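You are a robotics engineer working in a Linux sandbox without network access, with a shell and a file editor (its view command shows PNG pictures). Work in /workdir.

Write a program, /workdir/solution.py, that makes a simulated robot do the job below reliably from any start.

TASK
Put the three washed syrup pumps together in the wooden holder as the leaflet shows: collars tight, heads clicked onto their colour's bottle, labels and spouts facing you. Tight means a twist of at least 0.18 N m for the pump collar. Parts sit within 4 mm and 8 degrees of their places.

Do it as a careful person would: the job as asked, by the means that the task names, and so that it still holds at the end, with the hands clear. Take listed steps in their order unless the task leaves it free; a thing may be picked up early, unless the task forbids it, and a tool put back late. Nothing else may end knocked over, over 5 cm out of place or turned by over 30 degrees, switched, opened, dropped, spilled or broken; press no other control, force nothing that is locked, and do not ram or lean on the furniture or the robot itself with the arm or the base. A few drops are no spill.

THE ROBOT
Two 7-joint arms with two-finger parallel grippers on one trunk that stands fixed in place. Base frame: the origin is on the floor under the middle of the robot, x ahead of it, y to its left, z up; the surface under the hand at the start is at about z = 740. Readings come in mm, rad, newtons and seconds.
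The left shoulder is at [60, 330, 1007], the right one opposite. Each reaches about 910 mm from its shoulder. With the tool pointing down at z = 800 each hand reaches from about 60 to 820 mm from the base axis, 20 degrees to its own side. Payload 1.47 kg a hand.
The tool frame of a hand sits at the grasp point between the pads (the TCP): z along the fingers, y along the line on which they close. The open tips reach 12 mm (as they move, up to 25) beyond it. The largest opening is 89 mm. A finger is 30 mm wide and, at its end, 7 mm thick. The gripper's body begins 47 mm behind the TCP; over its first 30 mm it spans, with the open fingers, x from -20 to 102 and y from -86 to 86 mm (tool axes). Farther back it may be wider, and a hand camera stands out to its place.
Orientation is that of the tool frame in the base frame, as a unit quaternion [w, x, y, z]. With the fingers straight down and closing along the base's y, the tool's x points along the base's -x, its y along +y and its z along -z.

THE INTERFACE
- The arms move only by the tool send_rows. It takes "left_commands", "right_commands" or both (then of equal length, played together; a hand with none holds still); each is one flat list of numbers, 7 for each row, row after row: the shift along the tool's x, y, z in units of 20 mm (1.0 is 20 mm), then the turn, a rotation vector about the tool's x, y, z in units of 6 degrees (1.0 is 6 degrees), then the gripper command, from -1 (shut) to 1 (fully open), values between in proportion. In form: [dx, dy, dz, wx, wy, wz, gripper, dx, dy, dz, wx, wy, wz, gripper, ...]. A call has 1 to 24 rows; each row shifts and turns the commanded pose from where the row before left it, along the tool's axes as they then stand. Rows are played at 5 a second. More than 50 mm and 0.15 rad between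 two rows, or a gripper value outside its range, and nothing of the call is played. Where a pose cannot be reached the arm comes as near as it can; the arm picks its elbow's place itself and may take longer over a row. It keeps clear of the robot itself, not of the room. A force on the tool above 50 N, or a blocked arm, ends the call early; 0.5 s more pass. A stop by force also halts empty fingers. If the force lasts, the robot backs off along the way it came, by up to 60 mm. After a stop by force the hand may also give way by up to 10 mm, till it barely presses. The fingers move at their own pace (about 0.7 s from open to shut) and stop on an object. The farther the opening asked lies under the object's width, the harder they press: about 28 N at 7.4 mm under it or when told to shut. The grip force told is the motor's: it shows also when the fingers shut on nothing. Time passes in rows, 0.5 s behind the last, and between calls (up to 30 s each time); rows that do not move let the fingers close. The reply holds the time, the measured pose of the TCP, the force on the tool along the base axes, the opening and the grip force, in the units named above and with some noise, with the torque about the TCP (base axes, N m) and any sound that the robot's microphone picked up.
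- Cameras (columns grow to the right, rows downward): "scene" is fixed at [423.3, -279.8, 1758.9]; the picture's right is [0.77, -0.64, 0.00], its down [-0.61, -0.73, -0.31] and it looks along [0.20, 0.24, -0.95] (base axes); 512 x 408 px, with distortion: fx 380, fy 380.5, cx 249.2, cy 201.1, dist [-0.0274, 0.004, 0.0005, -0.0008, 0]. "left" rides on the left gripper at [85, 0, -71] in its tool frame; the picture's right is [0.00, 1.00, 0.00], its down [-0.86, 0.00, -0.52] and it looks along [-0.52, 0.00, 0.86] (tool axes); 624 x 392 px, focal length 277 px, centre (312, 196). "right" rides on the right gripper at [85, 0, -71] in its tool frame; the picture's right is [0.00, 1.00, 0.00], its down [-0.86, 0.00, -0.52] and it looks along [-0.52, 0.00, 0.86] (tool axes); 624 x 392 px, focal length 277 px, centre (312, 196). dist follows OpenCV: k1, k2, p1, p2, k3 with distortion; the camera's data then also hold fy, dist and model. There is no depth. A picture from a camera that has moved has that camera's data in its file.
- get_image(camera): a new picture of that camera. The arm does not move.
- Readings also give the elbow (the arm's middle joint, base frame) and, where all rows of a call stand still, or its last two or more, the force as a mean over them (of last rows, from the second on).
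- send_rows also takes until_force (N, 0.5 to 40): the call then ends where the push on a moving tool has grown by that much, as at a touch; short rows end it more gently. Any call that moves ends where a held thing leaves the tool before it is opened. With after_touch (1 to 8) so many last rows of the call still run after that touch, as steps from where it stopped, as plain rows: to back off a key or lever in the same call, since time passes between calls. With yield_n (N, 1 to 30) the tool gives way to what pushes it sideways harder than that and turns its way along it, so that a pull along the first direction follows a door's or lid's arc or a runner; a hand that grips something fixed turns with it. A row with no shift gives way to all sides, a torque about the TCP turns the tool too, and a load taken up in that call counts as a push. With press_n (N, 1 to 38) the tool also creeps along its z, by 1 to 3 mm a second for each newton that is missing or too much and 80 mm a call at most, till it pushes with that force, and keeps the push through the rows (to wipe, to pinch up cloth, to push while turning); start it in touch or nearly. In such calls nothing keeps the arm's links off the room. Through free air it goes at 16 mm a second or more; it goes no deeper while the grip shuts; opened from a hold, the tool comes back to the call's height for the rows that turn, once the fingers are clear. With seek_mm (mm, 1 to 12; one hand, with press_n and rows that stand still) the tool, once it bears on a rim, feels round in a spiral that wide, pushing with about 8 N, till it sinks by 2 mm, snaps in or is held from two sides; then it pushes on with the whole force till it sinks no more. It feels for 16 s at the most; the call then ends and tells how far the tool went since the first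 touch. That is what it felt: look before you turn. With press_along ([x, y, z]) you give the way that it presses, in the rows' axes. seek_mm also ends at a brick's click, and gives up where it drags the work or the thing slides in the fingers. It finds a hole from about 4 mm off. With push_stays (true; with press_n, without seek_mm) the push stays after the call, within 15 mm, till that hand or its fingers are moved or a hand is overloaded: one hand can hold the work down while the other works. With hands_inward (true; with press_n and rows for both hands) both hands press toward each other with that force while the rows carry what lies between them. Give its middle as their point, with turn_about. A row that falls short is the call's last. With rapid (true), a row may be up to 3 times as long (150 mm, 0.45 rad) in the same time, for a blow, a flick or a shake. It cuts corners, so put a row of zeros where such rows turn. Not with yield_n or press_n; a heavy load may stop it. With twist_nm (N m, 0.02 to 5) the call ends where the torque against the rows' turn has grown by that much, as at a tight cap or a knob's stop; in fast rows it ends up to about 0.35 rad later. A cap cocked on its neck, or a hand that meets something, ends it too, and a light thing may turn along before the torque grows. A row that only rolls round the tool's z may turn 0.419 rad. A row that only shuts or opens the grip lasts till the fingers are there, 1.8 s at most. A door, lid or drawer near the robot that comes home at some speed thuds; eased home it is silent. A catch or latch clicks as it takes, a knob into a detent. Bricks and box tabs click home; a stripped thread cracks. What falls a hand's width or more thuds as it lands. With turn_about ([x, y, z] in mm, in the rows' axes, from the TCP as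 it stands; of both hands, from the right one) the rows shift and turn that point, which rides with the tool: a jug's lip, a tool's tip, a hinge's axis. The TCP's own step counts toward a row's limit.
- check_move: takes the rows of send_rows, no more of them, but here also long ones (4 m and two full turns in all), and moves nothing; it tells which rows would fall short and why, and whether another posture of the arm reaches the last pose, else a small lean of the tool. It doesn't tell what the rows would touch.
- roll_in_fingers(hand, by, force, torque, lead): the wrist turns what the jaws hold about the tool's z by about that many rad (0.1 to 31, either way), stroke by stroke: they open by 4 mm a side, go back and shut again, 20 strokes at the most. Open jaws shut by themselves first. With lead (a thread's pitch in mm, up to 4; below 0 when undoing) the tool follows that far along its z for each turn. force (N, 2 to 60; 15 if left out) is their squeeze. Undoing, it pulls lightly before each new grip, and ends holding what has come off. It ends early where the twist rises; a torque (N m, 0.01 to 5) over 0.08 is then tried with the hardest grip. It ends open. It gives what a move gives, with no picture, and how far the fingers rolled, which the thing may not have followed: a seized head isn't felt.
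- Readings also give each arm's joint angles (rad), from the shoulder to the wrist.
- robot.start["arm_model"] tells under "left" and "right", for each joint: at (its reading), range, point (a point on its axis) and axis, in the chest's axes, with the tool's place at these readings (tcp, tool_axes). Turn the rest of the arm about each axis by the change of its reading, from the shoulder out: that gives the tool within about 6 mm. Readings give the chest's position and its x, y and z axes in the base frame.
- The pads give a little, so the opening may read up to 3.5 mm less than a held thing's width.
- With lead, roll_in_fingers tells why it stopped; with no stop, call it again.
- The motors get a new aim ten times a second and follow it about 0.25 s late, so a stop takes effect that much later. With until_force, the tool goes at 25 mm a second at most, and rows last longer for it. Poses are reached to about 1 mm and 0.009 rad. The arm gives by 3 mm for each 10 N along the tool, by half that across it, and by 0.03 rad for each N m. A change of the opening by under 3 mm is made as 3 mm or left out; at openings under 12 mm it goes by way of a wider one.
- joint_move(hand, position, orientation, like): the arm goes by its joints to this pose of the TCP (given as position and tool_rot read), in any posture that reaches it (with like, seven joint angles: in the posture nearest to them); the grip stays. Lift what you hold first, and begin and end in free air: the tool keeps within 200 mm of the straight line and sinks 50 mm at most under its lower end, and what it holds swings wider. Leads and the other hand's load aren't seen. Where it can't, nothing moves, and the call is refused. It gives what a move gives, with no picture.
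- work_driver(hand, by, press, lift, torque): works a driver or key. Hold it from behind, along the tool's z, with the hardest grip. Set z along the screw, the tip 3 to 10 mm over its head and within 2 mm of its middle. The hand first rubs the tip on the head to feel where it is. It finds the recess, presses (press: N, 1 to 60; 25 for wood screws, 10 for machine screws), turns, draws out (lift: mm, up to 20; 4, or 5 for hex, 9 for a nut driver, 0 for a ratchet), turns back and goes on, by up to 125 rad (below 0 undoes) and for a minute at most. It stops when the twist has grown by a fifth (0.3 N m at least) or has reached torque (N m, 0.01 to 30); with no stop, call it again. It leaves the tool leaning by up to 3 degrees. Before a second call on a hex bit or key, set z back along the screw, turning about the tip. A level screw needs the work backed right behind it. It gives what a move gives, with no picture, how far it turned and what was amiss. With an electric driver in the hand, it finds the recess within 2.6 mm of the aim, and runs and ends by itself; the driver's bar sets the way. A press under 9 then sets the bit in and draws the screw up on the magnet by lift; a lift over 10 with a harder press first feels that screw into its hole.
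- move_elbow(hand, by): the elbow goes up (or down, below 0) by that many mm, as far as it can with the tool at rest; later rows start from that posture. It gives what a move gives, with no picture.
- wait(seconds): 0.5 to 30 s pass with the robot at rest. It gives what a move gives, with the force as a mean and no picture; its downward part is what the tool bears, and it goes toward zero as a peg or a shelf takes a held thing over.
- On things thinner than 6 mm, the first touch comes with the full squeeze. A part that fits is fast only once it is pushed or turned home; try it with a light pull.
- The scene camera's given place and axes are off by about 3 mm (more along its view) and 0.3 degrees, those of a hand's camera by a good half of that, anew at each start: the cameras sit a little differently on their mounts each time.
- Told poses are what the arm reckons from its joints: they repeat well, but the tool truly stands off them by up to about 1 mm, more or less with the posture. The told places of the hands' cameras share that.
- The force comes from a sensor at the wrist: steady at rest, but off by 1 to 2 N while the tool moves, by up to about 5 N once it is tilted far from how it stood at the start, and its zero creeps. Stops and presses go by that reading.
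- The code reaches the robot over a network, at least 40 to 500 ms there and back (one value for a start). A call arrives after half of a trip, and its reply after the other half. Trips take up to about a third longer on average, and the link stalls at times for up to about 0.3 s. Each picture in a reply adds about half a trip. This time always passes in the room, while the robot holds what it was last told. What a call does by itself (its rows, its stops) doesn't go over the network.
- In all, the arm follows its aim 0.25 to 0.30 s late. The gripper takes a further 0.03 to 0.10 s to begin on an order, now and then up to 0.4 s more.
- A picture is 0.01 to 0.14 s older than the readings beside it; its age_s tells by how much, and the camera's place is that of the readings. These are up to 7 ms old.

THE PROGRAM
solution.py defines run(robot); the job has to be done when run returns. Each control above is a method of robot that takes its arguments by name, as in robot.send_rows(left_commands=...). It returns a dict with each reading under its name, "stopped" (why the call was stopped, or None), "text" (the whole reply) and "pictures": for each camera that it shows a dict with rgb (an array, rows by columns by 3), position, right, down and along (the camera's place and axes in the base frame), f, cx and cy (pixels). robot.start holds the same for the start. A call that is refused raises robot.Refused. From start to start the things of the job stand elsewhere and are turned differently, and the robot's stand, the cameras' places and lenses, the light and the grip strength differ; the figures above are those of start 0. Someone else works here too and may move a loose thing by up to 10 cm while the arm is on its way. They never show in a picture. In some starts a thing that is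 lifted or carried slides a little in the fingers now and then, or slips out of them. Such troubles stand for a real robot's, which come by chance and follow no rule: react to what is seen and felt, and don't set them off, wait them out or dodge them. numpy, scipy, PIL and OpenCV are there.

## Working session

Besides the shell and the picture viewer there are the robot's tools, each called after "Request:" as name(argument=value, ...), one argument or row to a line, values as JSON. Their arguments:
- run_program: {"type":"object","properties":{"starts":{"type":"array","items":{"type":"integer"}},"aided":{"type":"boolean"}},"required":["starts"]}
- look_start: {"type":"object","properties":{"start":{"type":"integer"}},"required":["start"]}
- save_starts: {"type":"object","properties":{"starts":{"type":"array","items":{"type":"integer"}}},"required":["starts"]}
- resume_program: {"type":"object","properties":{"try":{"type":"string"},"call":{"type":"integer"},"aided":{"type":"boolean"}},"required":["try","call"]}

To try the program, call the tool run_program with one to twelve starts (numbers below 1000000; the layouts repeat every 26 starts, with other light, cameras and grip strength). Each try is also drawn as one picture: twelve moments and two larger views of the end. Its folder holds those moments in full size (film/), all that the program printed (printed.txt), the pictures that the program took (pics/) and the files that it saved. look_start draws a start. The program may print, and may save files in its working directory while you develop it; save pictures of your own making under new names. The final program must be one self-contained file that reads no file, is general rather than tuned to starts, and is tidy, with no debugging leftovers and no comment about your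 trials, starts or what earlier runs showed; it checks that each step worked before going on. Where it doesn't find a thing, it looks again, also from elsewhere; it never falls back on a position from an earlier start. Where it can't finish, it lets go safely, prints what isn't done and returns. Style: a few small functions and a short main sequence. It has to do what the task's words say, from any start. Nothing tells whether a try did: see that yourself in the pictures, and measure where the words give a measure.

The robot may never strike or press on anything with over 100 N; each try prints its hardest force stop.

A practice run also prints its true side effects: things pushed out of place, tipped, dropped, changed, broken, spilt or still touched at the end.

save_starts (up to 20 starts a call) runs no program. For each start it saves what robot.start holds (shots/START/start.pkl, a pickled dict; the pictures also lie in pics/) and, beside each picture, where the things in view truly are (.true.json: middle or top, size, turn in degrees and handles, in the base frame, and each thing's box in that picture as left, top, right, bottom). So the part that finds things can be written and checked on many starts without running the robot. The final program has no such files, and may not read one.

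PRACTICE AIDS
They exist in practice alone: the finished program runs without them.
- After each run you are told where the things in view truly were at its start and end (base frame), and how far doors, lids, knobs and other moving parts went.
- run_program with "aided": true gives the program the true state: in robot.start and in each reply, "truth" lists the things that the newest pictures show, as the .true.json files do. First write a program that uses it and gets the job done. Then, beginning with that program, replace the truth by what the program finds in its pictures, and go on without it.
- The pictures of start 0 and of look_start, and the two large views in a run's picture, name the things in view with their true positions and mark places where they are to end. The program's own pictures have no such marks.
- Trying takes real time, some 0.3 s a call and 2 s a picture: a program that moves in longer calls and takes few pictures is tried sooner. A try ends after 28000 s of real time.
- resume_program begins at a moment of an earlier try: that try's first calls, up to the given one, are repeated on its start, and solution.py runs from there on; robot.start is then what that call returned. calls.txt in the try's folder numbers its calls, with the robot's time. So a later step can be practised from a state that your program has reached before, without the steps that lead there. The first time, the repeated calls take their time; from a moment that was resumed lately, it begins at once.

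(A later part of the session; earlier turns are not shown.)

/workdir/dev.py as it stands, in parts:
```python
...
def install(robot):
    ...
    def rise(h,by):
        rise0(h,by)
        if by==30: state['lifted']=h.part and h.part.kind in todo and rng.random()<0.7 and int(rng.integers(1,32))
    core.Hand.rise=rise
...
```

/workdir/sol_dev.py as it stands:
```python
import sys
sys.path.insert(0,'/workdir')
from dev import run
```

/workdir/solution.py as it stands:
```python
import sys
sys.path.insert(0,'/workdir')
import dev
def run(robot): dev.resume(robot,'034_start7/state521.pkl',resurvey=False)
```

View /workdir/v/barrel.png

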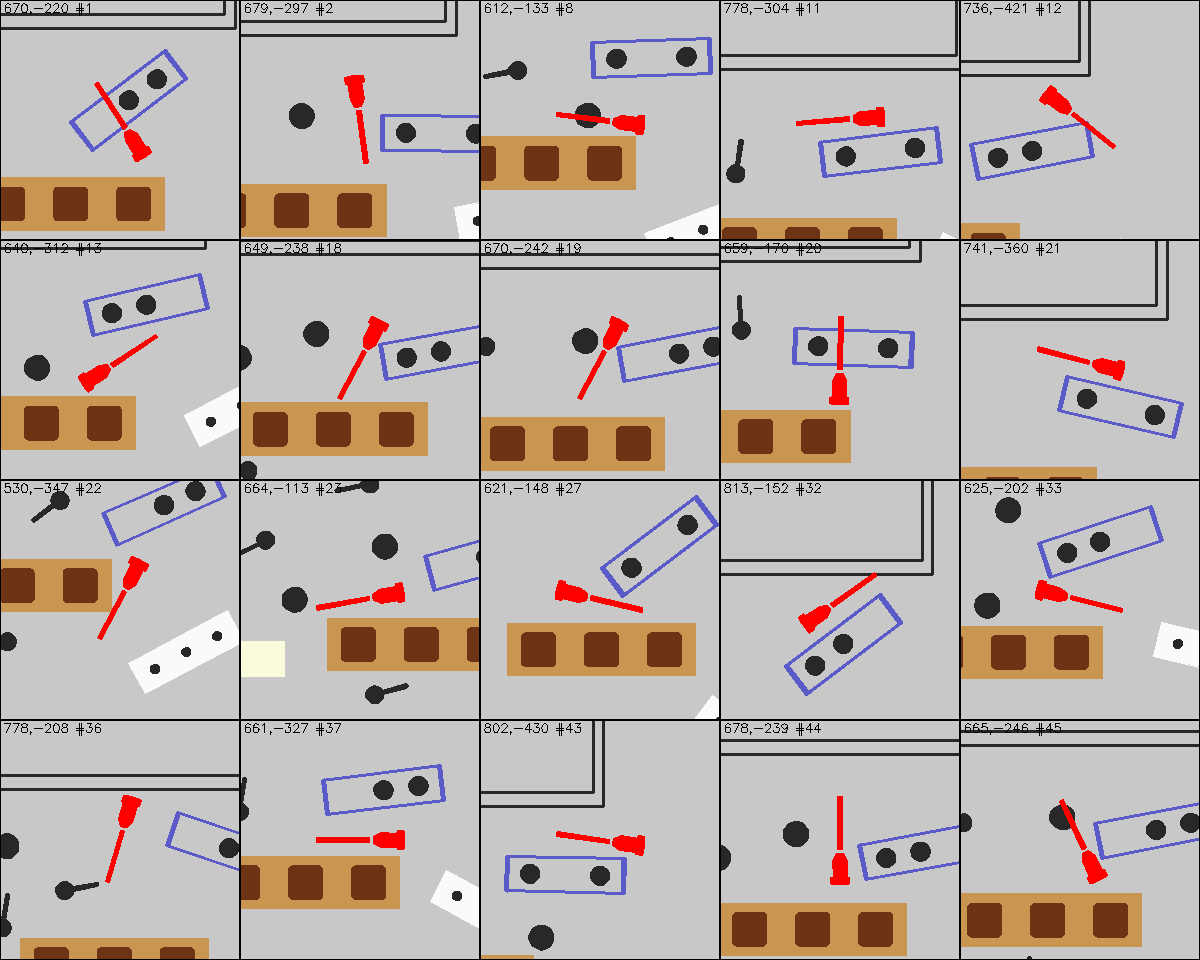

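View /workdir/v/bottle.png

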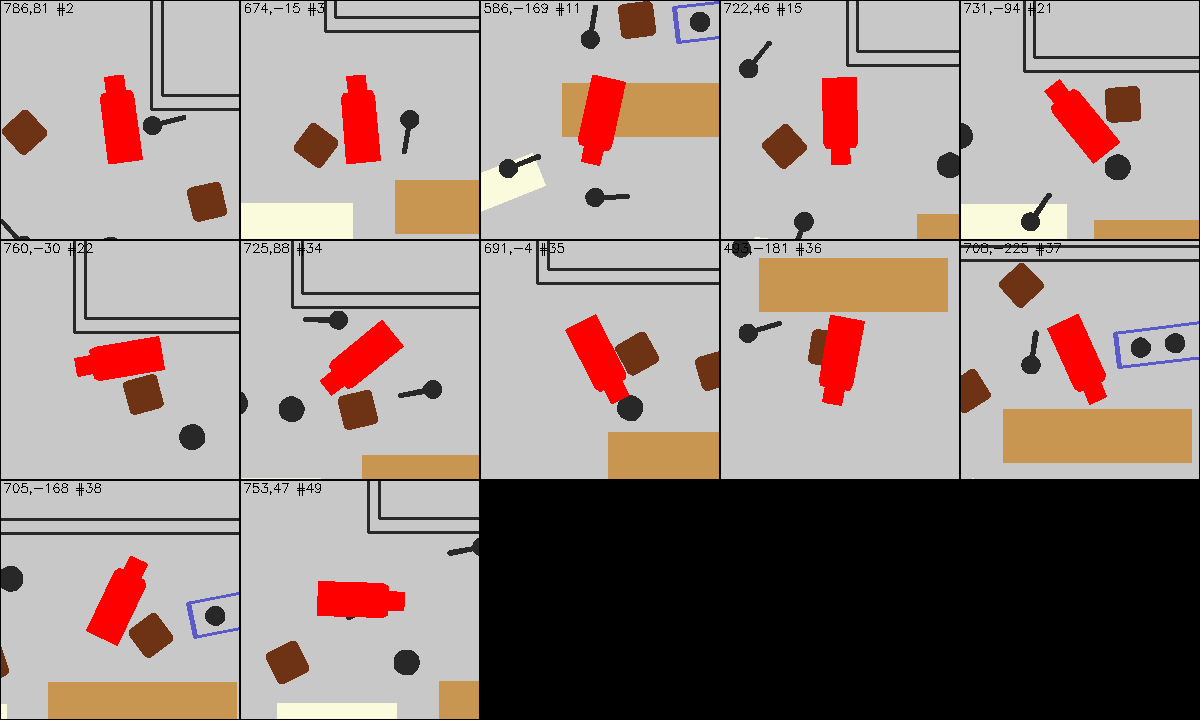

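```bash
cd /workdir && sed -i "s/and rng.random()<0.7 and int(rng.integers(1,32))/and rng.random()<0.8 and int(rng.integers(1,17 if h.part.kind in core.TOP_HEAVY else 32))/" dev.py && cp sol_dev.py solution.py && echo '["barrel","barrel","barrel","piston","piston","piston","!collar"]' > inject.json
```

```text
(no output)
```

Request:
run_program(
  starts=[12,13,14,15,16,17,18,19,20,21,22,23],
)

```text
start 12: the program ran to its end; ended at 1636 s after 771 calls; force stops 0; side effects: none; picture: runs/040_start12/film.png
truly, at the start (base frame, mm): vanilla pump bottle middle [741.0, -100.0, 803.0], turned 69.0 degrees; pump barrel middle [682.0, -304.0, 816.0], turned -79.0 degrees; pump piston middle [476.0, -384.0, 776.0], turned -57.0 degrees; cherry pump bottle middle [654.0, -212.0, 803.0], turned -53.0 degrees; pump barrel middle [692.0, -353.0, 816.0], turned -79.0 degrees; pump piston middle [503.0, -426.0, 776.0], turned -57.0 degrees; mint pump bottle middle [614.0, 21.0, 803.0], turned 20.0 degrees; pump barrel middle [702.0, -402.0, 816.0], turned -79.0 degrees; pump piston middle [530.0, -468.0, 776.0], turned -57.0 degrees; pump collar middle [735.0, -11.0, 753.0], turned 98.0 degrees; yellow pump head middle [448.0, -47.0, 752.0], turned -57.0 degrees; pump collar middle [733.0, 60.0, 753.0], turned -48.0 degrees; red pump head middle [685.0, 247.0, 752.0], turned -87.0 degrees; pump collar middle [611.0, 100.0, 753.0], turned -119.0 degrees; green pump head middle [778.0, 197.0, 752.0], turned -91.0 degrees; drying stand middle [692.0, -353.0, 805.0], turned -79.0 degrees
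truly, at the end (base frame, mm): vanilla pump bottle middle [550.0, -109.0, 807.0], turned -90.0 degrees; pump barrel middle [550.0, -110.0, 816.0], turned 36.0 degrees; pump piston middle [549.0, -110.0, 881.0], turned -43.0 degrees; cherry pump bottle middle [550.0, -201.0, 807.0], turned -90.0 degrees; pump barrel middle [550.0, -201.0, 816.0], turned 6.0 degrees; pump piston middle [550.0, -290.0, 881.0], turned -40.0 degrees; mint pump bottle middle [550.0, -290.0, 807.0], turned -90.0 degrees; pump barrel middle [550.0, -290.0, 816.0], turned -73.0 degrees; pump piston middle [550.0, -201.0, 881.0], turned -20.0 degrees; pump collar middle [735.0, -11.0, 753.0], turned 98.0 degrees; yellow pump head middle [448.0, -47.0, 752.0], turned -57.0 degrees; pump collar middle [733.0, 60.0, 753.0], turned -48.0 degrees; red pump head middle [685.0, 247.0, 752.0], turned -87.0 degrees; pump collar middle [611.0, 100.0, 753.0], turned -119.0 degrees; green pump head middle [778.0, 197.0, 752.0], turned -91.0 degrees; piston holder middle [503.0, -426.0, 752.0], turned -57.0 degrees
Setback: the barrel slipped out of the fingers.
Setback: the barrel slipped out of the fingers.
Setback: the barrel is not where it was.
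Setback: the barrel slipped out of the fingers.
Setback: the piston slipped out of the fingers.
Setback: the piston is not where it was.
Setback: the piston slipped out of the fingers.
Setback: the piston slipped out of the fingers.

start 13: the program ran to its end; ended at 1965 s after 894 calls; force stops 0; side effects: none; picture: runs/040_start13/film.png
truly, at the start (base frame, mm): vanilla pump bottle middle [512.0, 232.0, 803.0], turned -55.0 degrees; pump barrel middle [707.0, -301.0, 816.0], turned -77.0 degrees; pump piston middle [552.0, -442.0, 776.0], turned -63.0 degrees; cherry pump bottle middle [705.0, -51.0, 803.0], turned 54.0 degrees; pump barrel middle [719.0, -350.0, 816.0], turned -77.0 degrees; pump piston middle [575.0, -487.0, 776.0], turned -63.0 degrees; mint pump bottle middle [388.0, -145.0, 803.0], turned -161.0 degrees; pump barrel middle [730.0, -399.0, 816.0], turned -77.0 degrees; pump piston middle [597.0, -531.0, 776.0], turned -63.0 degrees; pump collar middle [629.0, -194.0, 753.0], turned 156.0 degrees; yellow pump head middle [685.0, 116.0, 752.0], turned 167.0 degrees; pump collar middle [620.0, -25.0, 753.0], turned -58.0 degrees; red pump head middle [632.0, 229.0, 752.0], turned 42.0 degrees; pump collar middle [422.0, 107.0, 753.0], turned -77.0 degrees; green pump head middle [805.0, 145.0, 752.0], turned 138.0 degrees; peg board middle [530.0, 80.0, 756.0], turned -90.0 degrees
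truly, at the end (base frame, mm): vanilla pump bottle middle [550.0, -110.0, 807.0], turned -90.0 degrees; pump barrel middle [550.0, -110.0, 816.0], turned -57.0 degrees; pump piston middle [550.0, -198.0, 881.0], turned 57.0 degrees; cherry pump bottle middle [550.0, -199.0, 807.0], turned -90.0 degrees; pump barrel middle [549.0, -198.0, 816.0], turned 2.0 degrees; pump piston middle [550.0, -110.0, 881.0], turned -20.0 degrees; mint pump bottle middle [551.0, -290.0, 807.0], turned -90.0 degrees; pump barrel middle [550.0, -290.0, 816.0], turned -74.0 degrees; pump piston middle [505.0, -211.0, 746.0], turned 1.0 degrees; pump collar middle [629.0, -194.0, 753.0], turned 156.0 degrees; yellow pump head middle [685.0, 116.0, 752.0], turned 167.0 degrees; pump collar middle [620.0, -25.0, 753.0], turned -58.0 degrees; red pump head middle [632.0, 229.0, 752.0], turned 42.0 degrees; pump collar middle [422.0, 107.0, 753.0], turned -77.0 degrees; green pump head middle [805.0, 145.0, 752.0], turned 138.0 degrees; piston holder middle [575.0, -487.0, 752.0], turned -63.0 degrees
Setback: the barrel slipped out of the fingers.
Setback: the barrel slipped out of the fingers.
Setback: the barrel slipped out of the fingers.
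Setback: the piston slipped out of the fingers.
Setback: the piston slipped out of the fingers.
Setback: the piston slipped out of the fingers.
Setback: the piston slipped out of the fingers.
Setback: there is no way to take the piston.
Setback: there is no way to take the piston.
Setback: there is no way to take the piston.
Setback: there is no way to take the piston.
Setback: there is no way to take the piston.
Setback: there is no way to take the piston.
Setback: there is no way to take the piston.
Not done: the yellow pump lacks its collar, head.
Not done: the red pump lacks its collar, head.
Not done: the green pump lacks its piston, collar, head.

start 14: the program ran to its end; ended at 1489 s after 732 calls; force stops 0; side effects: none; picture: runs/040_start14/film.png
truly, at the start (base frame, mm): vanilla pump bottle middle [619.0, -40.0, 803.0], turned -12.0 degrees; pump barrel middle [687.0, -228.0, 816.0], turned -93.0 degrees; pump piston middle [479.0, -306.0, 776.0], turned -119.0 degrees; cherry pump bottle middle [728.0, 320.0, 803.0], turned -136.0 degrees; pump barrel middle [684.0, -278.0, 816.0], turned -93.0 degrees; pump piston middle [455.0, -349.0, 776.0], turned -119.0 degrees; mint pump bottle middle [416.0, -136.0, 803.0], turned 45.0 degrees; pump barrel middle [681.0, -328.0, 816.0], turned -93.0 degrees; pump piston middle [430.0, -393.0, 776.0], turned -119.0 degrees; pump collar middle [709.0, -46.0, 753.0], turned -153.0 degrees; yellow pump head middle [464.0, -52.0, 752.0], turned 104.0 degrees; pump collar middle [545.0, 192.0, 753.0], turned -127.0 degrees; red pump head middle [439.0, 173.0, 764.0], turned 49.0 degrees; pump collar middle [733.0, 18.0, 753.0], turned -19.0 degrees; green pump head middle [797.0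, 214.0, 752.0], turned 165.0 degrees; peg board middle [434.0, 217.0, 756.0], turned -114.0 degrees
truly, at the end (base frame, mm): vanilla pump bottle middle [549.0, -9.0, 807.0], turned -90.0 degrees; pump barrel middle [550.0, -190.0, 816.0], turned -87.0 degrees; pump piston middle [502.0, -71.0, 746.0], turned 22.0 degrees; cherry pump bottle middle [550.0, -100.0, 807.0], turned -90.0 degrees; pump barrel middle [550.0, -101.0, 816.0], turned -129.0 degrees; pump piston middle [549.0, -9.0, 881.0], turned -98.0 degrees; mint pump bottle middle [550.0, -190.0, 807.0], turned -90.0 degrees; pump barrel middle [549.0, -9.0, 816.0], turned -102.0 degrees; pump piston middle [550.0, -100.0, 881.0], turned -78.0 degrees; pump collar middle [709.0, -46.0, 753.0], turned -153.0 degrees; yellow pump head middle [463.0, -51.0, 752.0], turned 106.0 degrees; pump collar middle [545.0, 192.0, 753.0], turned -127.0 degrees; red pump head middle [439.0, 173.0, 764.0], turned 49.0 degrees; pump collar middle [733.0, 18.0, 753.0], turned -19.0 degrees; green pump head middle [797.0, 214.0, 752.0], turned 165.0 degrees; piston holder middle [455.0, -350.0, 752.0], turned -119.0 degrees
Setback: the barrel slipped out of the fingers.
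Setback: the barrel slipped out of the fingers.
Setback: the barrel slipped out of the fingers.
Setback: the piston slipped out of the fingers.
Setback: the piston slipped out of the fingers.
Setback: the piston slipped out of the fingers.
Setback: there is no way to take the piston.
Setback: there is no way to take the piston.
Setback: there is no way to take the piston.
Setback: there is no way to take the piston.
Setback: there is no way to take the piston.
Setback: there is no way to take the piston.
Setback: there is no way to take the piston.
Not done: the yellow pump lacks its collar, head.
Not done: the red pump lacks its collar, head.
Not done: the green pump lacks its piston, collar, head.

start 15: the program ran to its end; ended at 1610 s after 668 calls; force stops 0; side effects: none; picture: runs/040_start15/film.png
truly, at the start (base frame, mm): vanilla pump bottle middle [794.0, 59.0, 803.0], turned -81.0 degrees; pump barrel middle [720.0, -328.0, 816.0], turned -120.0 degrees; pump piston middle [516.0, -456.0, 776.0], turned -106.0 degrees; cherry pump bottle middle [564.0, 270.0, 803.0], turned -157.0 degrees; pump barrel middle [695.0, -371.0, 816.0], turned -120.0 degrees; pump piston middle [502.0, -504.0, 776.0], turned -106.0 degrees; mint pump bottle middle [684.0, 125.0, 803.0], turned 43.0 degrees; pump barrel middle [670.0, -414.0, 816.0], turned -120.0 degrees; pump piston middle [488.0, -552.0, 776.0], turned -106.0 degrees; pump collar middle [469.0, -252.0, 753.0], turned 79.0 degrees; yellow pump head middle [731.0, -164.0, 752.0], turned 161.0 degrees; pump collar middle [657.0, -111.0, 753.0], turned -170.0 degrees; red pump head middle [809.0, 165.0, 752.0], turned 51.0 degrees; pump collar middle [446.0, -112.0, 753.0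], turned -53.0 degrees; green pump head middle [559.0, 103.0, 754.0], turned -108.0 degrees; peg board middle [519.0, 85.0, 756.0], turned -97.0 degrees
truly, at the end (base frame, mm): vanilla pump bottle middle [550.0, -110.0, 807.0], turned -89.0 degrees; pump barrel middle [551.0, -291.0, 816.0], turned -120.0 degrees; pump piston middle [549.0, -110.0, 881.0], turned -58.0 degrees; cherry pump bottle middle [549.0, -199.0, 807.0], turned -90.0 degrees; pump barrel middle [549.0, -200.0, 816.0], turned -160.0 degrees; pump piston middle [551.0, -291.0, 881.0], turned -80.0 degrees; mint pump bottle middle [550.0, -291.0, 807.0], turned -90.0 degrees; pump barrel middle [550.0, -110.0, 816.0], turned -47.0 degrees; pump piston middle [549.0, -200.0, 881.0], turned -141.0 degrees; pump collar middle [469.0, -252.0, 753.0], turned 79.0 degrees; yellow pump head middle [773.0, -153.0, 752.0], turned 56.0 degrees; pump collar middle [658.0, -110.0, 753.0], turned -170.0 degrees; red pump head middle [809.0, 165.0, 752.0], turned 51.0 degrees; pump collar middle [446.0, -112.0, 753.0], turned -53.0 degrees; green pump head middle [559.0, 103.0, 754.0], turned -108.0 degrees; drying stand middle [695.0, -371.0, 805.0], turned -120.0 degrees
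Setback: the barrel slipped out of the fingers.
Setback: the barrel slipped out of the fingers.
Setback: the barrel slipped out of the fingers.
Setback: the piston slipped out of the fingers.
Setback: the piston slipped out of the fingers.
Setback: the piston slipped out of the fingers.

start 16: the program ran to its end; ended at 1967 s after 892 calls; force stops 0; side effects: none; picture: runs/040_start16/film.png
truly, at the start (base frame, mm): vanilla pump bottle middle [748.0, -126.0, 803.0], turned 59.0 degrees; pump barrel middle [737.0, -304.0, 816.0], turned -103.0 degrees; pump piston middle [624.0, -392.0, 776.0], turned -96.0 degrees; cherry pump bottle middle [631.0, -59.0, 803.0], turned -166.0 degrees; pump barrel middle [726.0, -353.0, 816.0], turned -103.0 degrees; pump piston middle [619.0, -441.0, 776.0], turned -96.0 degrees; mint pump bottle middle [410.0, -176.0, 803.0], turned -165.0 degrees; pump barrel middle [715.0, -402.0, 816.0], turned -103.0 degrees; pump piston middle [614.0, -491.0, 776.0], turned -96.0 degrees; pump collar middle [742.0, 266.0, 753.0], turned 120.0 degrees; yellow pump head middle [643.0, -147.0, 752.0], turned 133.0 degrees; pump collar middle [446.0, 216.0, 753.0], turned -3.0 degrees; red pump head middle [658.0, 48.0, 752.0], turned -134.0 degrees; pump collar middle [410.0, 61.0, 753.0], turned 7.0 degrees; green pump head middle [754.0, 38.0, 752.0], turned 80.0 degrees; peg board middle [530.0, 80.0, 756.0], turned -90.0 degrees
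truly, at the end (base frame, mm): vanilla pump bottle middle [551.0, -110.0, 807.0], turned -90.0 degrees; pump barrel middle [551.0, -110.0, 816.0], turned 122.0 degrees; pump piston middle [551.0, -200.0, 881.0], turned -26.0 degrees; cherry pump bottle middle [550.0, -200.0, 807.0], turned -90.0 degrees; pump barrel middle [551.0, -200.0, 816.0], turned -146.0 degrees; pump piston middle [551.0, -110.0, 881.0], turned 60.0 degrees; mint pump bottle middle [550.0, -290.0, 807.0], turned -90.0 degrees; pump barrel middle [550.0, -290.0, 816.0], turned -104.0 degrees; pump piston middle [550.0, -290.0, 881.0], turned 135.0 degrees; pump collar middle [742.0, 266.0, 753.0], turned 120.0 degrees; yellow pump head middle [642.0, -148.0, 752.0], turned 139.0 degrees; pump collar middle [446.0, 216.0, 753.0], turned -3.0 degrees; red pump head middle [658.0, 48.0, 752.0], turned -134.0 degrees; pump collar middle [410.0, 61.0, 753.0], turned 7.0 degrees; green pump head middle [754.0, 38.0, 752.0], turned 80.0 degrees; piston holder middle [619.0, -441.0, 752.0], turned -96.0 degrees
Setback: the bottle slipped out of the fingers.
Setback: the barrel slipped out of the fingers.
Setback: the barrel slipped out of the fingers.
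Setback: the barrel slipped out of the fingers.
Setback: the piston slipped out of the fingers.
Setback: the piston slipped out of the fingers.
Setback: the piston slipped out of the fingers.

start 17: the program ran to its end; ended at 1893 s after 861 calls; force stops 0; side effects: none; picture: runs/040_start17/film.png
truly, at the start (base frame, mm): vanilla pump bottle middle [882.0, 92.0, 803.0], turned 170.0 degrees; pump barrel middle [754.0, -330.0, 816.0], turned -91.0 degrees; pump piston middle [548.0, -432.0, 776.0], turned -117.0 degrees; cherry pump bottle middle [769.0, 175.0, 803.0], turned 72.0 degrees; pump barrel middle [753.0, -380.0, 816.0], turned -91.0 degrees; pump piston middle [526.0, -477.0, 776.0], turned -117.0 degrees; mint pump bottle middle [751.0, -219.0, 803.0], turned -137.0 degrees; pump barrel middle [751.0, -430.0, 816.0], turned -91.0 degrees; pump piston middle [503.0, -522.0, 776.0], turned -117.0 degrees; pump collar middle [663.0, -346.0, 753.0], turned -19.0 degrees; yellow pump head middle [582.0, 46.0, 754.0], turned 73.0 degrees; pump collar middle [757.0, -57.0, 753.0], turned 97.0 degrees; red pump head middle [566.0, 138.0, 752.0], turned -6.0 degrees; pump collar middle [731.0, 292.0, 753.0], turned -112.0 degrees; green pump head middle [480.0, -29.0, 752.0], turned 172.0 degrees; drying stand middle [753.0, -380.0, 805.0], turned -91.0 degrees
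truly, at the end (base frame, mm): vanilla pump bottle middle [601.0, -110.0, 807.0], turned -91.0 degrees; pump barrel middle [601.0, -110.0, 816.0], turned -130.0 degrees; pump piston middle [548.0, -432.0, 776.0], turned -117.0 degrees; cherry pump bottle middle [600.0, -200.0, 807.0], turned -90.0 degrees; pump barrel middle [600.0, -200.0, 816.0], turned -73.0 degrees; pump piston middle [526.0, -477.0, 776.0], turned -117.0 degrees; mint pump bottle middle [600.0, -290.0, 807.0], turned -90.0 degrees; pump barrel middle [712.0, -260.0, 749.0], turned 69.0 degrees; pump piston middle [503.0, -522.0, 776.0], turned -117.0 degrees; pump collar middle [452.0, -275.0, 753.0], turned -145.0 degrees; yellow pump head middle [582.0, 46.0, 754.0], turned 73.0 degrees; pump collar middle [757.0, -57.0, 753.0], turned 97.0 degrees; red pump head middle [568.0, 140.0, 752.0], turned -12.0 degrees; pump collar middle [731.0, 292.0, 753.0], turned -112.0 degrees; green pump head middle [480.0, -29.0, 752.0], turned 172.0 degrees; piston holder middle [526.0, -477.0, 752.0], turned -117.0 degrees
Setback: the bottle slipped out of the fingers.
Setback: the barrel slipped out of the fingers.
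Setback: the barrel slipped out of the fingers.
Setback: the barrel slipped out of the fingers.
Setback: the barrel slipped out of the fingers.
Setback: there is no way to take the barrel.
Setback: there is no way to take the barrel.
Setback: there is no way to take the barrel.
Setback: there is no way to take the barrel.
Setback: there is no way to take the barrel.
Setback: there is no way to take the barrel.
Setback: there is no way to take the barrel.
Not done: the yellow pump lacks its piston, collar, head.
Not done: the red pump lacks its piston, collar, head.
Not done: the green pump lacks its barrel, piston, collar, head.

start 18: the program ran to its end; ended at 796 s after 409 calls; force stops 0; side effects: none; picture: runs/040_start18/film.png
truly, at the start (base frame, mm): vanilla pump bottle middle [637.0, 272.0, 803.0], turned 123.0 degrees; pump barrel middle [652.0, -305.0, 816.0], turned -79.0 degrees; pump piston middle [552.0, -459.0, 776.0], turned -107.0 degrees; cherry pump bottle middle [727.0, 17.0, 803.0], turned -104.0 degrees; pump barrel middle [661.0, -354.0, 816.0], turned -79.0 degrees; pump piston middle [538.0, -507.0, 776.0], turned -107.0 degrees; mint pump bottle middle [857.0, 86.0, 803.0], turned -74.0 degrees; pump barrel middle [670.0, -403.0, 816.0], turned -79.0 degrees; pump piston middle [524.0, -555.0, 776.0], turned -107.0 degrees; pump collar middle [686.0, -176.0, 753.0], turned -10.0 degrees; yellow pump head middle [559.0, 207.0, 752.0], turned -1.0 degrees; pump collar middle [652.0, -65.0, 753.0], turned 131.0 degrees; red pump head middle [479.0, 159.0, 752.0], turned -13.0 degrees; pump collar middle [348.0, -135.0, 753.0], turned 151.0 degrees; green pump head middle [475.0, -87.0, 752.0], turned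 -61.0 degrees; peg board middle [530.0, 80.0, 756.0], turned -90.0 degrees
truly, at the end (base frame, mm): vanilla pump bottle middle [550.0, -111.0, 807.0], turned -90.0 degrees; pump barrel middle [651.0, -305.0, 816.0], turned -79.0 degrees; pump piston middle [552.0, -459.0, 776.0], turned -107.0 degrees; cherry pump bottle middle [550.0, -199.0, 807.0], turned -90.0 degrees; pump barrel middle [661.0, -354.0, 816.0], turned -79.0 degrees; pump piston middle [538.0, -507.0, 776.0], turned -107.0 degrees; mint pump bottle middle [550.0, -290.0, 807.0], turned -90.0 degrees; pump barrel middle [575.0, -256.0, 781.0], turned -100.0 degrees; pump piston middle [524.0, -555.0, 776.0], turned -107.0 degrees; pump collar middle [686.0, -176.0, 753.0], turned -10.0 degrees; yellow pump head middle [559.0, 207.0, 752.0], turned -1.0 degrees; pump collar middle [652.0, -65.0, 753.0], turned 131.0 degrees; red pump head middle [479.0, 159.0, 752.0], turned -13.0 degrees; pump collar middle [348.0, -135.0, 753.0], turned 151.0 degrees; green pump head middle [475.0, -87.0, 752.0], turned -61.0 degrees; piston holder middle [538.0, -507.0, 752.0], turned -107.0 degrees
Setback: the barrel slipped out of the fingers.
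Setback: there is no way to take the barrel.
Setback: there is no way to take the barrel.
Setback: there is no way to take the barrel.
Setback: there is no way to take the barrel.
Setback: there is no way to take the barrel.
Setback: there is no way to take the barrel.
Not done: the yellow pump lacks its barrel, piston, collar, head.
Not done: the red pump lacks its barrel, piston, collar, head.
Not done: the green pump lacks its barrel, piston, collar, head.

start 19: the program ran to its end; ended at 2377 s after 957 calls; force stops 0; side effects: none; picture: runs/040_start19/film.png
truly, at the start (base frame, mm): vanilla pump bottle middle [711.0, 218.0, 803.0], turned 150.0 degrees; pump barrel middle [670.0, -306.0, 816.0], turned -79.0 degrees; pump piston middle [416.0, -444.0, 776.0], turned -62.0 degrees; cherry pump bottle middle [618.0, -63.0, 803.0], turned -97.0 degrees; pump barrel middle [679.0, -355.0, 816.0], turned -79.0 degrees; pump piston middle [440.0, -488.0, 776.0], turned -62.0 degrees; mint pump bottle middle [338.0, -65.0, 803.0], turned -110.0 degrees; pump barrel middle [689.0, -404.0, 816.0], turned -79.0 degrees; pump piston middle [464.0, -532.0, 776.0], turned -62.0 degrees; pump collar middle [846.0, 188.0, 753.0], turned 110.0 degrees; yellow pump head middle [467.0, -176.0, 752.0], turned 94.0 degrees; pump collar middle [697.0, -221.0, 753.0], turned 53.0 degrees; red pump head middle [690.0, -61.0, 752.0], turned 177.0 degrees; pump collar middle [709.0, 50.0, 753.0], turned 80.0 degrees; green pump head middle [588.0, 29.0, 764.0], turned 80.0 degrees; peg board middle [557.0, 76.0, 756.0], turned -91.0 degrees
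truly, at the end (base frame, mm): vanilla pump bottle middle [550.0, -110.0, 807.0], turned -91.0 degrees; pump barrel middle [550.0, -291.0, 816.0], turned 161.0 degrees; pump piston middle [551.0, -110.0, 881.0], turned 178.0 degrees; cherry pump bottle middle [550.0, -200.0, 807.0], turned -90.0 degrees; pump barrel middle [551.0, -110.0, 816.0], turned 4.0 degrees; pump piston middle [549.0, -290.0, 881.0], turned -41.0 degrees; mint pump bottle middle [550.0, -290.0, 807.0], turned -90.0 degrees; pump barrel middle [551.0, -200.0, 816.0], turned -90.0 degrees; pump piston middle [551.0, -199.0, 881.0], turned -90.0 degrees; pump collar middle [846.0, 188.0, 753.0], turned 110.0 degrees; yellow pump head middle [449.0, -178.0, 752.0], turned 90.0 degrees; pump collar middle [697.0, -221.0, 753.0], turned 53.0 degrees; red pump head middle [690.0, -61.0, 752.0], turned 177.0 degrees; pump collar middle [709.0, 50.0, 753.0], turned 80.0 degrees; green pump head middle [588.0, 29.0, 764.0], turned 80.0 degrees; drying stand middle [679.0, -354.0, 805.0], turned -79.0 degrees
Setback: the barrel slipped out of the fingers.
Setback: the barrel slipped out of the fingers.
Setback: the barrel slipped out of the fingers.
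Setback: the fingers met something on their way to the barrel.
Setback: the fingers met something on their way to the barrel.
Setback: the barrel is not where it was put.
Setback: the piston slipped out of the fingers.
Setback: the piston slipped out of the fingers.
Setback: the piston slipped out of the fingers.

start 20: the program ran to its end; ended at 1346 s after 660 calls; force stops 0; side effects: none; picture: runs/040_start20/film.png
truly, at the start (base frame, mm): vanilla pump bottle middle [331.0, 121.0, 803.0], turned 81.0 degrees; pump barrel middle [679.0, -139.0, 816.0], turned -92.0 degrees; pump piston middle [405.0, -284.0, 776.0], turned -60.0 degrees; cherry pump bottle middle [691.0, 96.0, 803.0], turned 89.0 degrees; pump barrel middle [677.0, -189.0, 816.0], turned -92.0 degrees; pump piston middle [429.0, -327.0, 776.0], turned -60.0 degrees; mint pump bottle middle [451.0, 173.0, 803.0], turned -70.0 degrees; pump barrel middle [676.0, -239.0, 816.0], turned -92.0 degrees; pump piston middle [454.0, -371.0, 776.0], turned -60.0 degrees; pump collar middle [769.0, 268.0, 753.0], turned -111.0 degrees; yellow pump head middle [720.0, -28.0, 752.0], turned 93.0 degrees; pump collar middle [451.0, 65.0, 753.0], turned 171.0 degrees; red pump head middle [549.0, 409.0, 752.0], turned -165.0 degrees; pump collar middle [622.0, 142.0, 753.0], turned -127.0 degrees; green pump head middle [781.0, 198.0, 752.0], turned 95.0 degrees; drying stand middle [677.0, -189.0, 805.0], turned -92.0 degrees
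truly, at the end (base frame, mm): vanilla pump bottle middle [550.0, 40.0, 807.0], turned -90.0 degrees; pump barrel middle [552.0, -139.0, 816.0], turned -90.0 degrees; pump piston middle [552.0, -139.0, 881.0], turned -40.0 degrees; cherry pump bottle middle [551.0, -49.0, 807.0], turned -90.0 degrees; pump barrel middle [551.0, -49.0, 816.0], turned -129.0 degrees; pump piston middle [552.0, -49.0, 881.0], turned -20.0 degrees; mint pump bottle middle [551.0, -140.0, 807.0], turned -90.0 degrees; pump barrel middle [550.0, 39.0, 816.0], turned -154.0 degrees; pump piston middle [549.0, 39.0, 881.0], turned -34.0 degrees; pump collar middle [769.0, 268.0, 753.0], turned -111.0 degrees; yellow pump head middle [721.0, -27.0, 752.0], turned 93.0 degrees; pump collar middle [451.0, 71.0, 753.0], turned 166.0 degrees; red pump head middle [549.0, 409.0, 752.0], turned -165.0 degrees; pump collar middle [622.0, 142.0, 753.0], turned -127.0 degrees; green pump head middle [781.0, 198.0, 752.0], turned 95.0 degrees; drying stand middle [677.0, -189.0, 805.0], turned -92.0 degrees
Setback: the barrel slipped out of the fingers.
Setback: the barrel slipped out of the fingers.
Setback: the barrel slipped out of the fingers.
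Setback: the piston slipped out of the fingers.
Setback: the piston slipped out of the fingers.
Setback: the piston slipped out of the fingers.

start 21: the program ran to its end; ended at 1430 s after 686 calls; force stops 0; side effects: none; picture: runs/040_start21/film.png
truly, at the start (base frame, mm): vanilla pump bottle middle [623.0, 180.0, 803.0], turned -43.0 degrees; pump barrel middle [686.0, -370.0, 816.0], turned -103.0 degrees; pump piston middle [455.0, -527.0, 776.0], turned -68.0 degrees; cherry pump bottle middle [748.0, -36.0, 803.0], turned 107.0 degrees; pump barrel middle [674.0, -418.0, 816.0], turned -103.0 degrees; pump piston middle [474.0, -573.0, 776.0], turned -68.0 degrees; mint pump bottle middle [753.0, -156.0, 803.0], turned 3.0 degrees; pump barrel middle [663.0, -467.0, 816.0], turned -103.0 degrees; pump piston middle [493.0, -619.0, 776.0], turned -68.0 degrees; pump collar middle [663.0, -148.0, 753.0], turned 74.0 degrees; yellow pump head middle [465.0, 161.0, 752.0], turned -134.0 degrees; pump collar middle [708.0, 77.0, 753.0], turned -76.0 degrees; red pump head middle [600.0, -34.0, 764.0], turned 55.0 degrees; pump collar middle [834.0, 171.0, 753.0], turned 19.0 degrees; green pump head middle [456.0, -54.0, 752.0], turned 27.0 degrees; piston holder middle [474.0, -573.0, 752.0], turned -68.0 degrees
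truly, at the end (base frame, mm): vanilla pump bottle middle [550.0, -160.0, 807.0], turned -91.0 degrees; pump barrel middle [550.0, -339.0, 816.0], turned -108.0 degrees; pump piston middle [550.0, -161.0, 881.0], turned -30.0 degrees; cherry pump bottle middle [551.0, -250.0, 807.0], turned -90.0 degrees; pump barrel middle [550.0, -160.0, 816.0], turned -86.0 degrees; pump piston middle [549.0, -339.0, 881.0], turned -39.0 degrees; mint pump bottle middle [550.0, -340.0, 807.0], turned -90.0 degrees; pump barrel middle [550.0, -250.0, 816.0], turned -74.0 degrees; pump piston middle [550.0, -250.0, 881.0], turned 54.0 degrees; pump collar middle [663.0, -148.0, 753.0], turned 74.0 degrees; yellow pump head middle [465.0, 161.0, 752.0], turned -134.0 degrees; pump collar middle [708.0, 77.0, 753.0], turned -76.0 degrees; red pump head middle [600.0, -34.0, 764.0], turned 55.0 degrees; pump collar middle [834.0, 171.0, 753.0], turned 19.0 degrees; green pump head middle [456.0, -54.0, 752.0], turned 27.0 degrees; drying stand middle [674.0, -418.0, 805.0], turned -103.0 degrees
Setback: the barrel slipped out of the fingers.
Setback: the barrel slipped out of the fingers.
Setback: the barrel slipped out of the fingers.
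Setback: the piston slipped out of the fingers.
Setback: the piston slipped out of the fingers.
Setback: the piston slipped out of the fingers.

start 22: the program ran to its end; ended at 1701 s after 696 calls; force stops 0; side effects: none; picture: runs/040_start22/film.png
truly, at the start (base frame, mm): vanilla pump bottle middle [734.0, 52.0, 803.0], turned 10.0 degrees; pump barrel middle [645.0, -364.0, 816.0], turned -66.0 degrees; pump piston middle [431.0, -397.0, 776.0], turned -62.0 degrees; cherry pump bottle middle [800.0, 183.0, 803.0], turned -81.0 degrees; pump barrel middle [665.0, -410.0, 816.0], turned -66.0 degrees; pump piston middle [455.0, -442.0, 776.0], turned -62.0 degrees; mint pump bottle middle [711.0, -63.0, 803.0], turned 15.0 degrees; pump barrel middle [685.0, -455.0, 816.0], turned -66.0 degrees; pump piston middle [478.0, -486.0, 776.0], turned -62.0 degrees; pump collar middle [650.0, -133.0, 753.0], turned -103.0 degrees; yellow pump head middle [661.0, -247.0, 752.0], turned 37.0 degrees; pump collar middle [701.0, 162.0, 753.0], turned 103.0 degrees; red pump head middle [459.0, -172.0, 752.0], turned -142.0 degrees; pump collar middle [549.0, 2.0, 753.0], turned 1.0 degrees; green pump head middle [475.0, 25.0, 764.0], turned -114.0 degrees; drying stand middle [665.0, -410.0, 805.0], turned -66.0 degrees
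truly, at the end (base frame, mm): vanilla pump bottle middle [549.0, -110.0, 807.0], turned -90.0 degrees; pump barrel middle [549.0, -110.0, 816.0], turned 109.0 degrees; pump piston middle [550.0, -291.0, 881.0], turned -50.0 degrees; cherry pump bottle middle [550.0, -200.0, 807.0], turned -90.0 degrees; pump barrel middle [550.0, -200.0, 816.0], turned -23.0 degrees; pump piston middle [549.0, -110.0, 881.0], turned -1.0 degrees; mint pump bottle middle [550.0, -290.0, 807.0], turned -90.0 degrees; pump barrel middle [550.0, -291.0, 816.0], turned -40.0 degrees; pump piston middle [550.0, -200.0, 881.0], turned -21.0 degrees; pump collar middle [650.0, -133.0, 753.0], turned -103.0 degrees; yellow pump head middle [672.0, -253.0, 752.0], turned 11.0 degrees; pump collar middle [701.0, 162.0, 753.0], turned 103.0 degrees; red pump head middle [459.0, -172.0, 752.0], turned -142.0 degrees; pump collar middle [554.0, -7.0, 753.0], turned 4.0 degrees; green pump head middle [473.0, 31.0, 760.0], turned -116.0 degrees; drying stand middle [665.0, -410.0, 805.0], turned -66.0 degrees
Setback: the barrel slipped out of the fingers.
Setback: the barrel slipped out of the fingers.
Setback: the barrel slipped out of the fingers.
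Setback: the piston slipped out of the fingers.
Setback: the piston slipped out of the fingers.
Setback: the piston slipped out of the fingers.

start 23: the program ran to its end; ended at 1431 s after 731 calls; force stops 0; side effects: none; picture: runs/040_start23/film.png
truly, at the start (base frame, mm): vanilla pump bottle middle [764.0, 136.0, 803.0], turned 39.0 degrees; pump barrel middle [711.0, -245.0, 816.0], turned -74.0 degrees; pump piston middle [559.0, -462.0, 776.0], turned -79.0 degrees; cherry pump bottle middle [664.0, 151.0, 803.0], turned -63.0 degrees; pump barrel middle [725.0, -293.0, 816.0], turned -74.0 degrees; pump piston middle [569.0, -511.0, 776.0], turned -79.0 degrees; mint pump bottle middle [758.0, 264.0, 803.0], turned 10.0 degrees; pump barrel middle [738.0, -341.0, 816.0], turned -74.0 degrees; pump piston middle [578.0, -560.0, 776.0], turned -79.0 degrees; pump collar middle [664.0, -19.0, 753.0], turned 167.0 degrees; yellow pump head middle [826.0, -109.0, 752.0], turned -169.0 degrees; pump collar middle [369.0, -117.0, 753.0], turned 74.0 degrees; red pump head middle [741.0, 38.0, 752.0], turned -153.0 degrees; pump collar middle [740.0, -148.0, 753.0], turned 123.0 degrees; green pump head middle [533.0, -151.0, 752.0], turned 16.0 degrees; peg board middle [580.0, 80.0, 756.0], turned -90.0 degrees
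truly, at the end (base frame, mm): vanilla pump bottle middle [599.0, -109.0, 807.0], turned -90.0 degrees; pump barrel middle [599.0, -290.0, 816.0], turned -76.0 degrees; pump piston middle [559.0, -461.0, 776.0], turned -79.0 degrees; cherry pump bottle middle [600.0, -200.0, 807.0], turned -91.0 degrees; pump barrel middle [600.0, -200.0, 816.0], turned -11.0 degrees; pump piston middle [569.0, -511.0, 776.0], turned -79.0 degrees; mint pump bottle middle [600.0, -290.0, 807.0], turned -90.0 degrees; pump barrel middle [599.0, -109.0, 816.0], turned -26.0 degrees; pump piston middle [567.0, -89.0, 782.0], turned 2.0 degrees; pump collar middle [664.0, -19.0, 753.0], turned 167.0 degrees; yellow pump head middle [445.0, -35.0, 752.0], turned -143.0 degrees; pump collar middle [369.0, -117.0, 753.0], turned 74.0 degrees; red pump head middle [741.0, 38.0, 752.0], turned -153.0 degrees; pump collar middle [740.0, -148.0, 753.0], turned 123.0 degrees; green pump head middle [454.0, -239.0, 752.0], turned -1.0 degrees; piston holder middle [569.0, -511.0, 752.0], turned -79.0 degrees
Setback: the barrel slipped out of the fingers.
Setback: the barrel slipped out of the fingers.
Setback: the barrel slipped out of the fingers.
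Setback: the piston slipped out of the fingers.
Setback: there is no way to take the piston.
Setback: there is no way to take the piston.
Setback: there is no way to take the piston.
Setback: there is no way to take the piston.
Setback: there is no way to take the piston.
Setback: there is no way to take the piston.
Not done: the yellow pump lacks its piston, collar, head.
Not done: the red pump lacks its piston, collar, head.
Not done: the green pump lacks its piston, collar, head.
```

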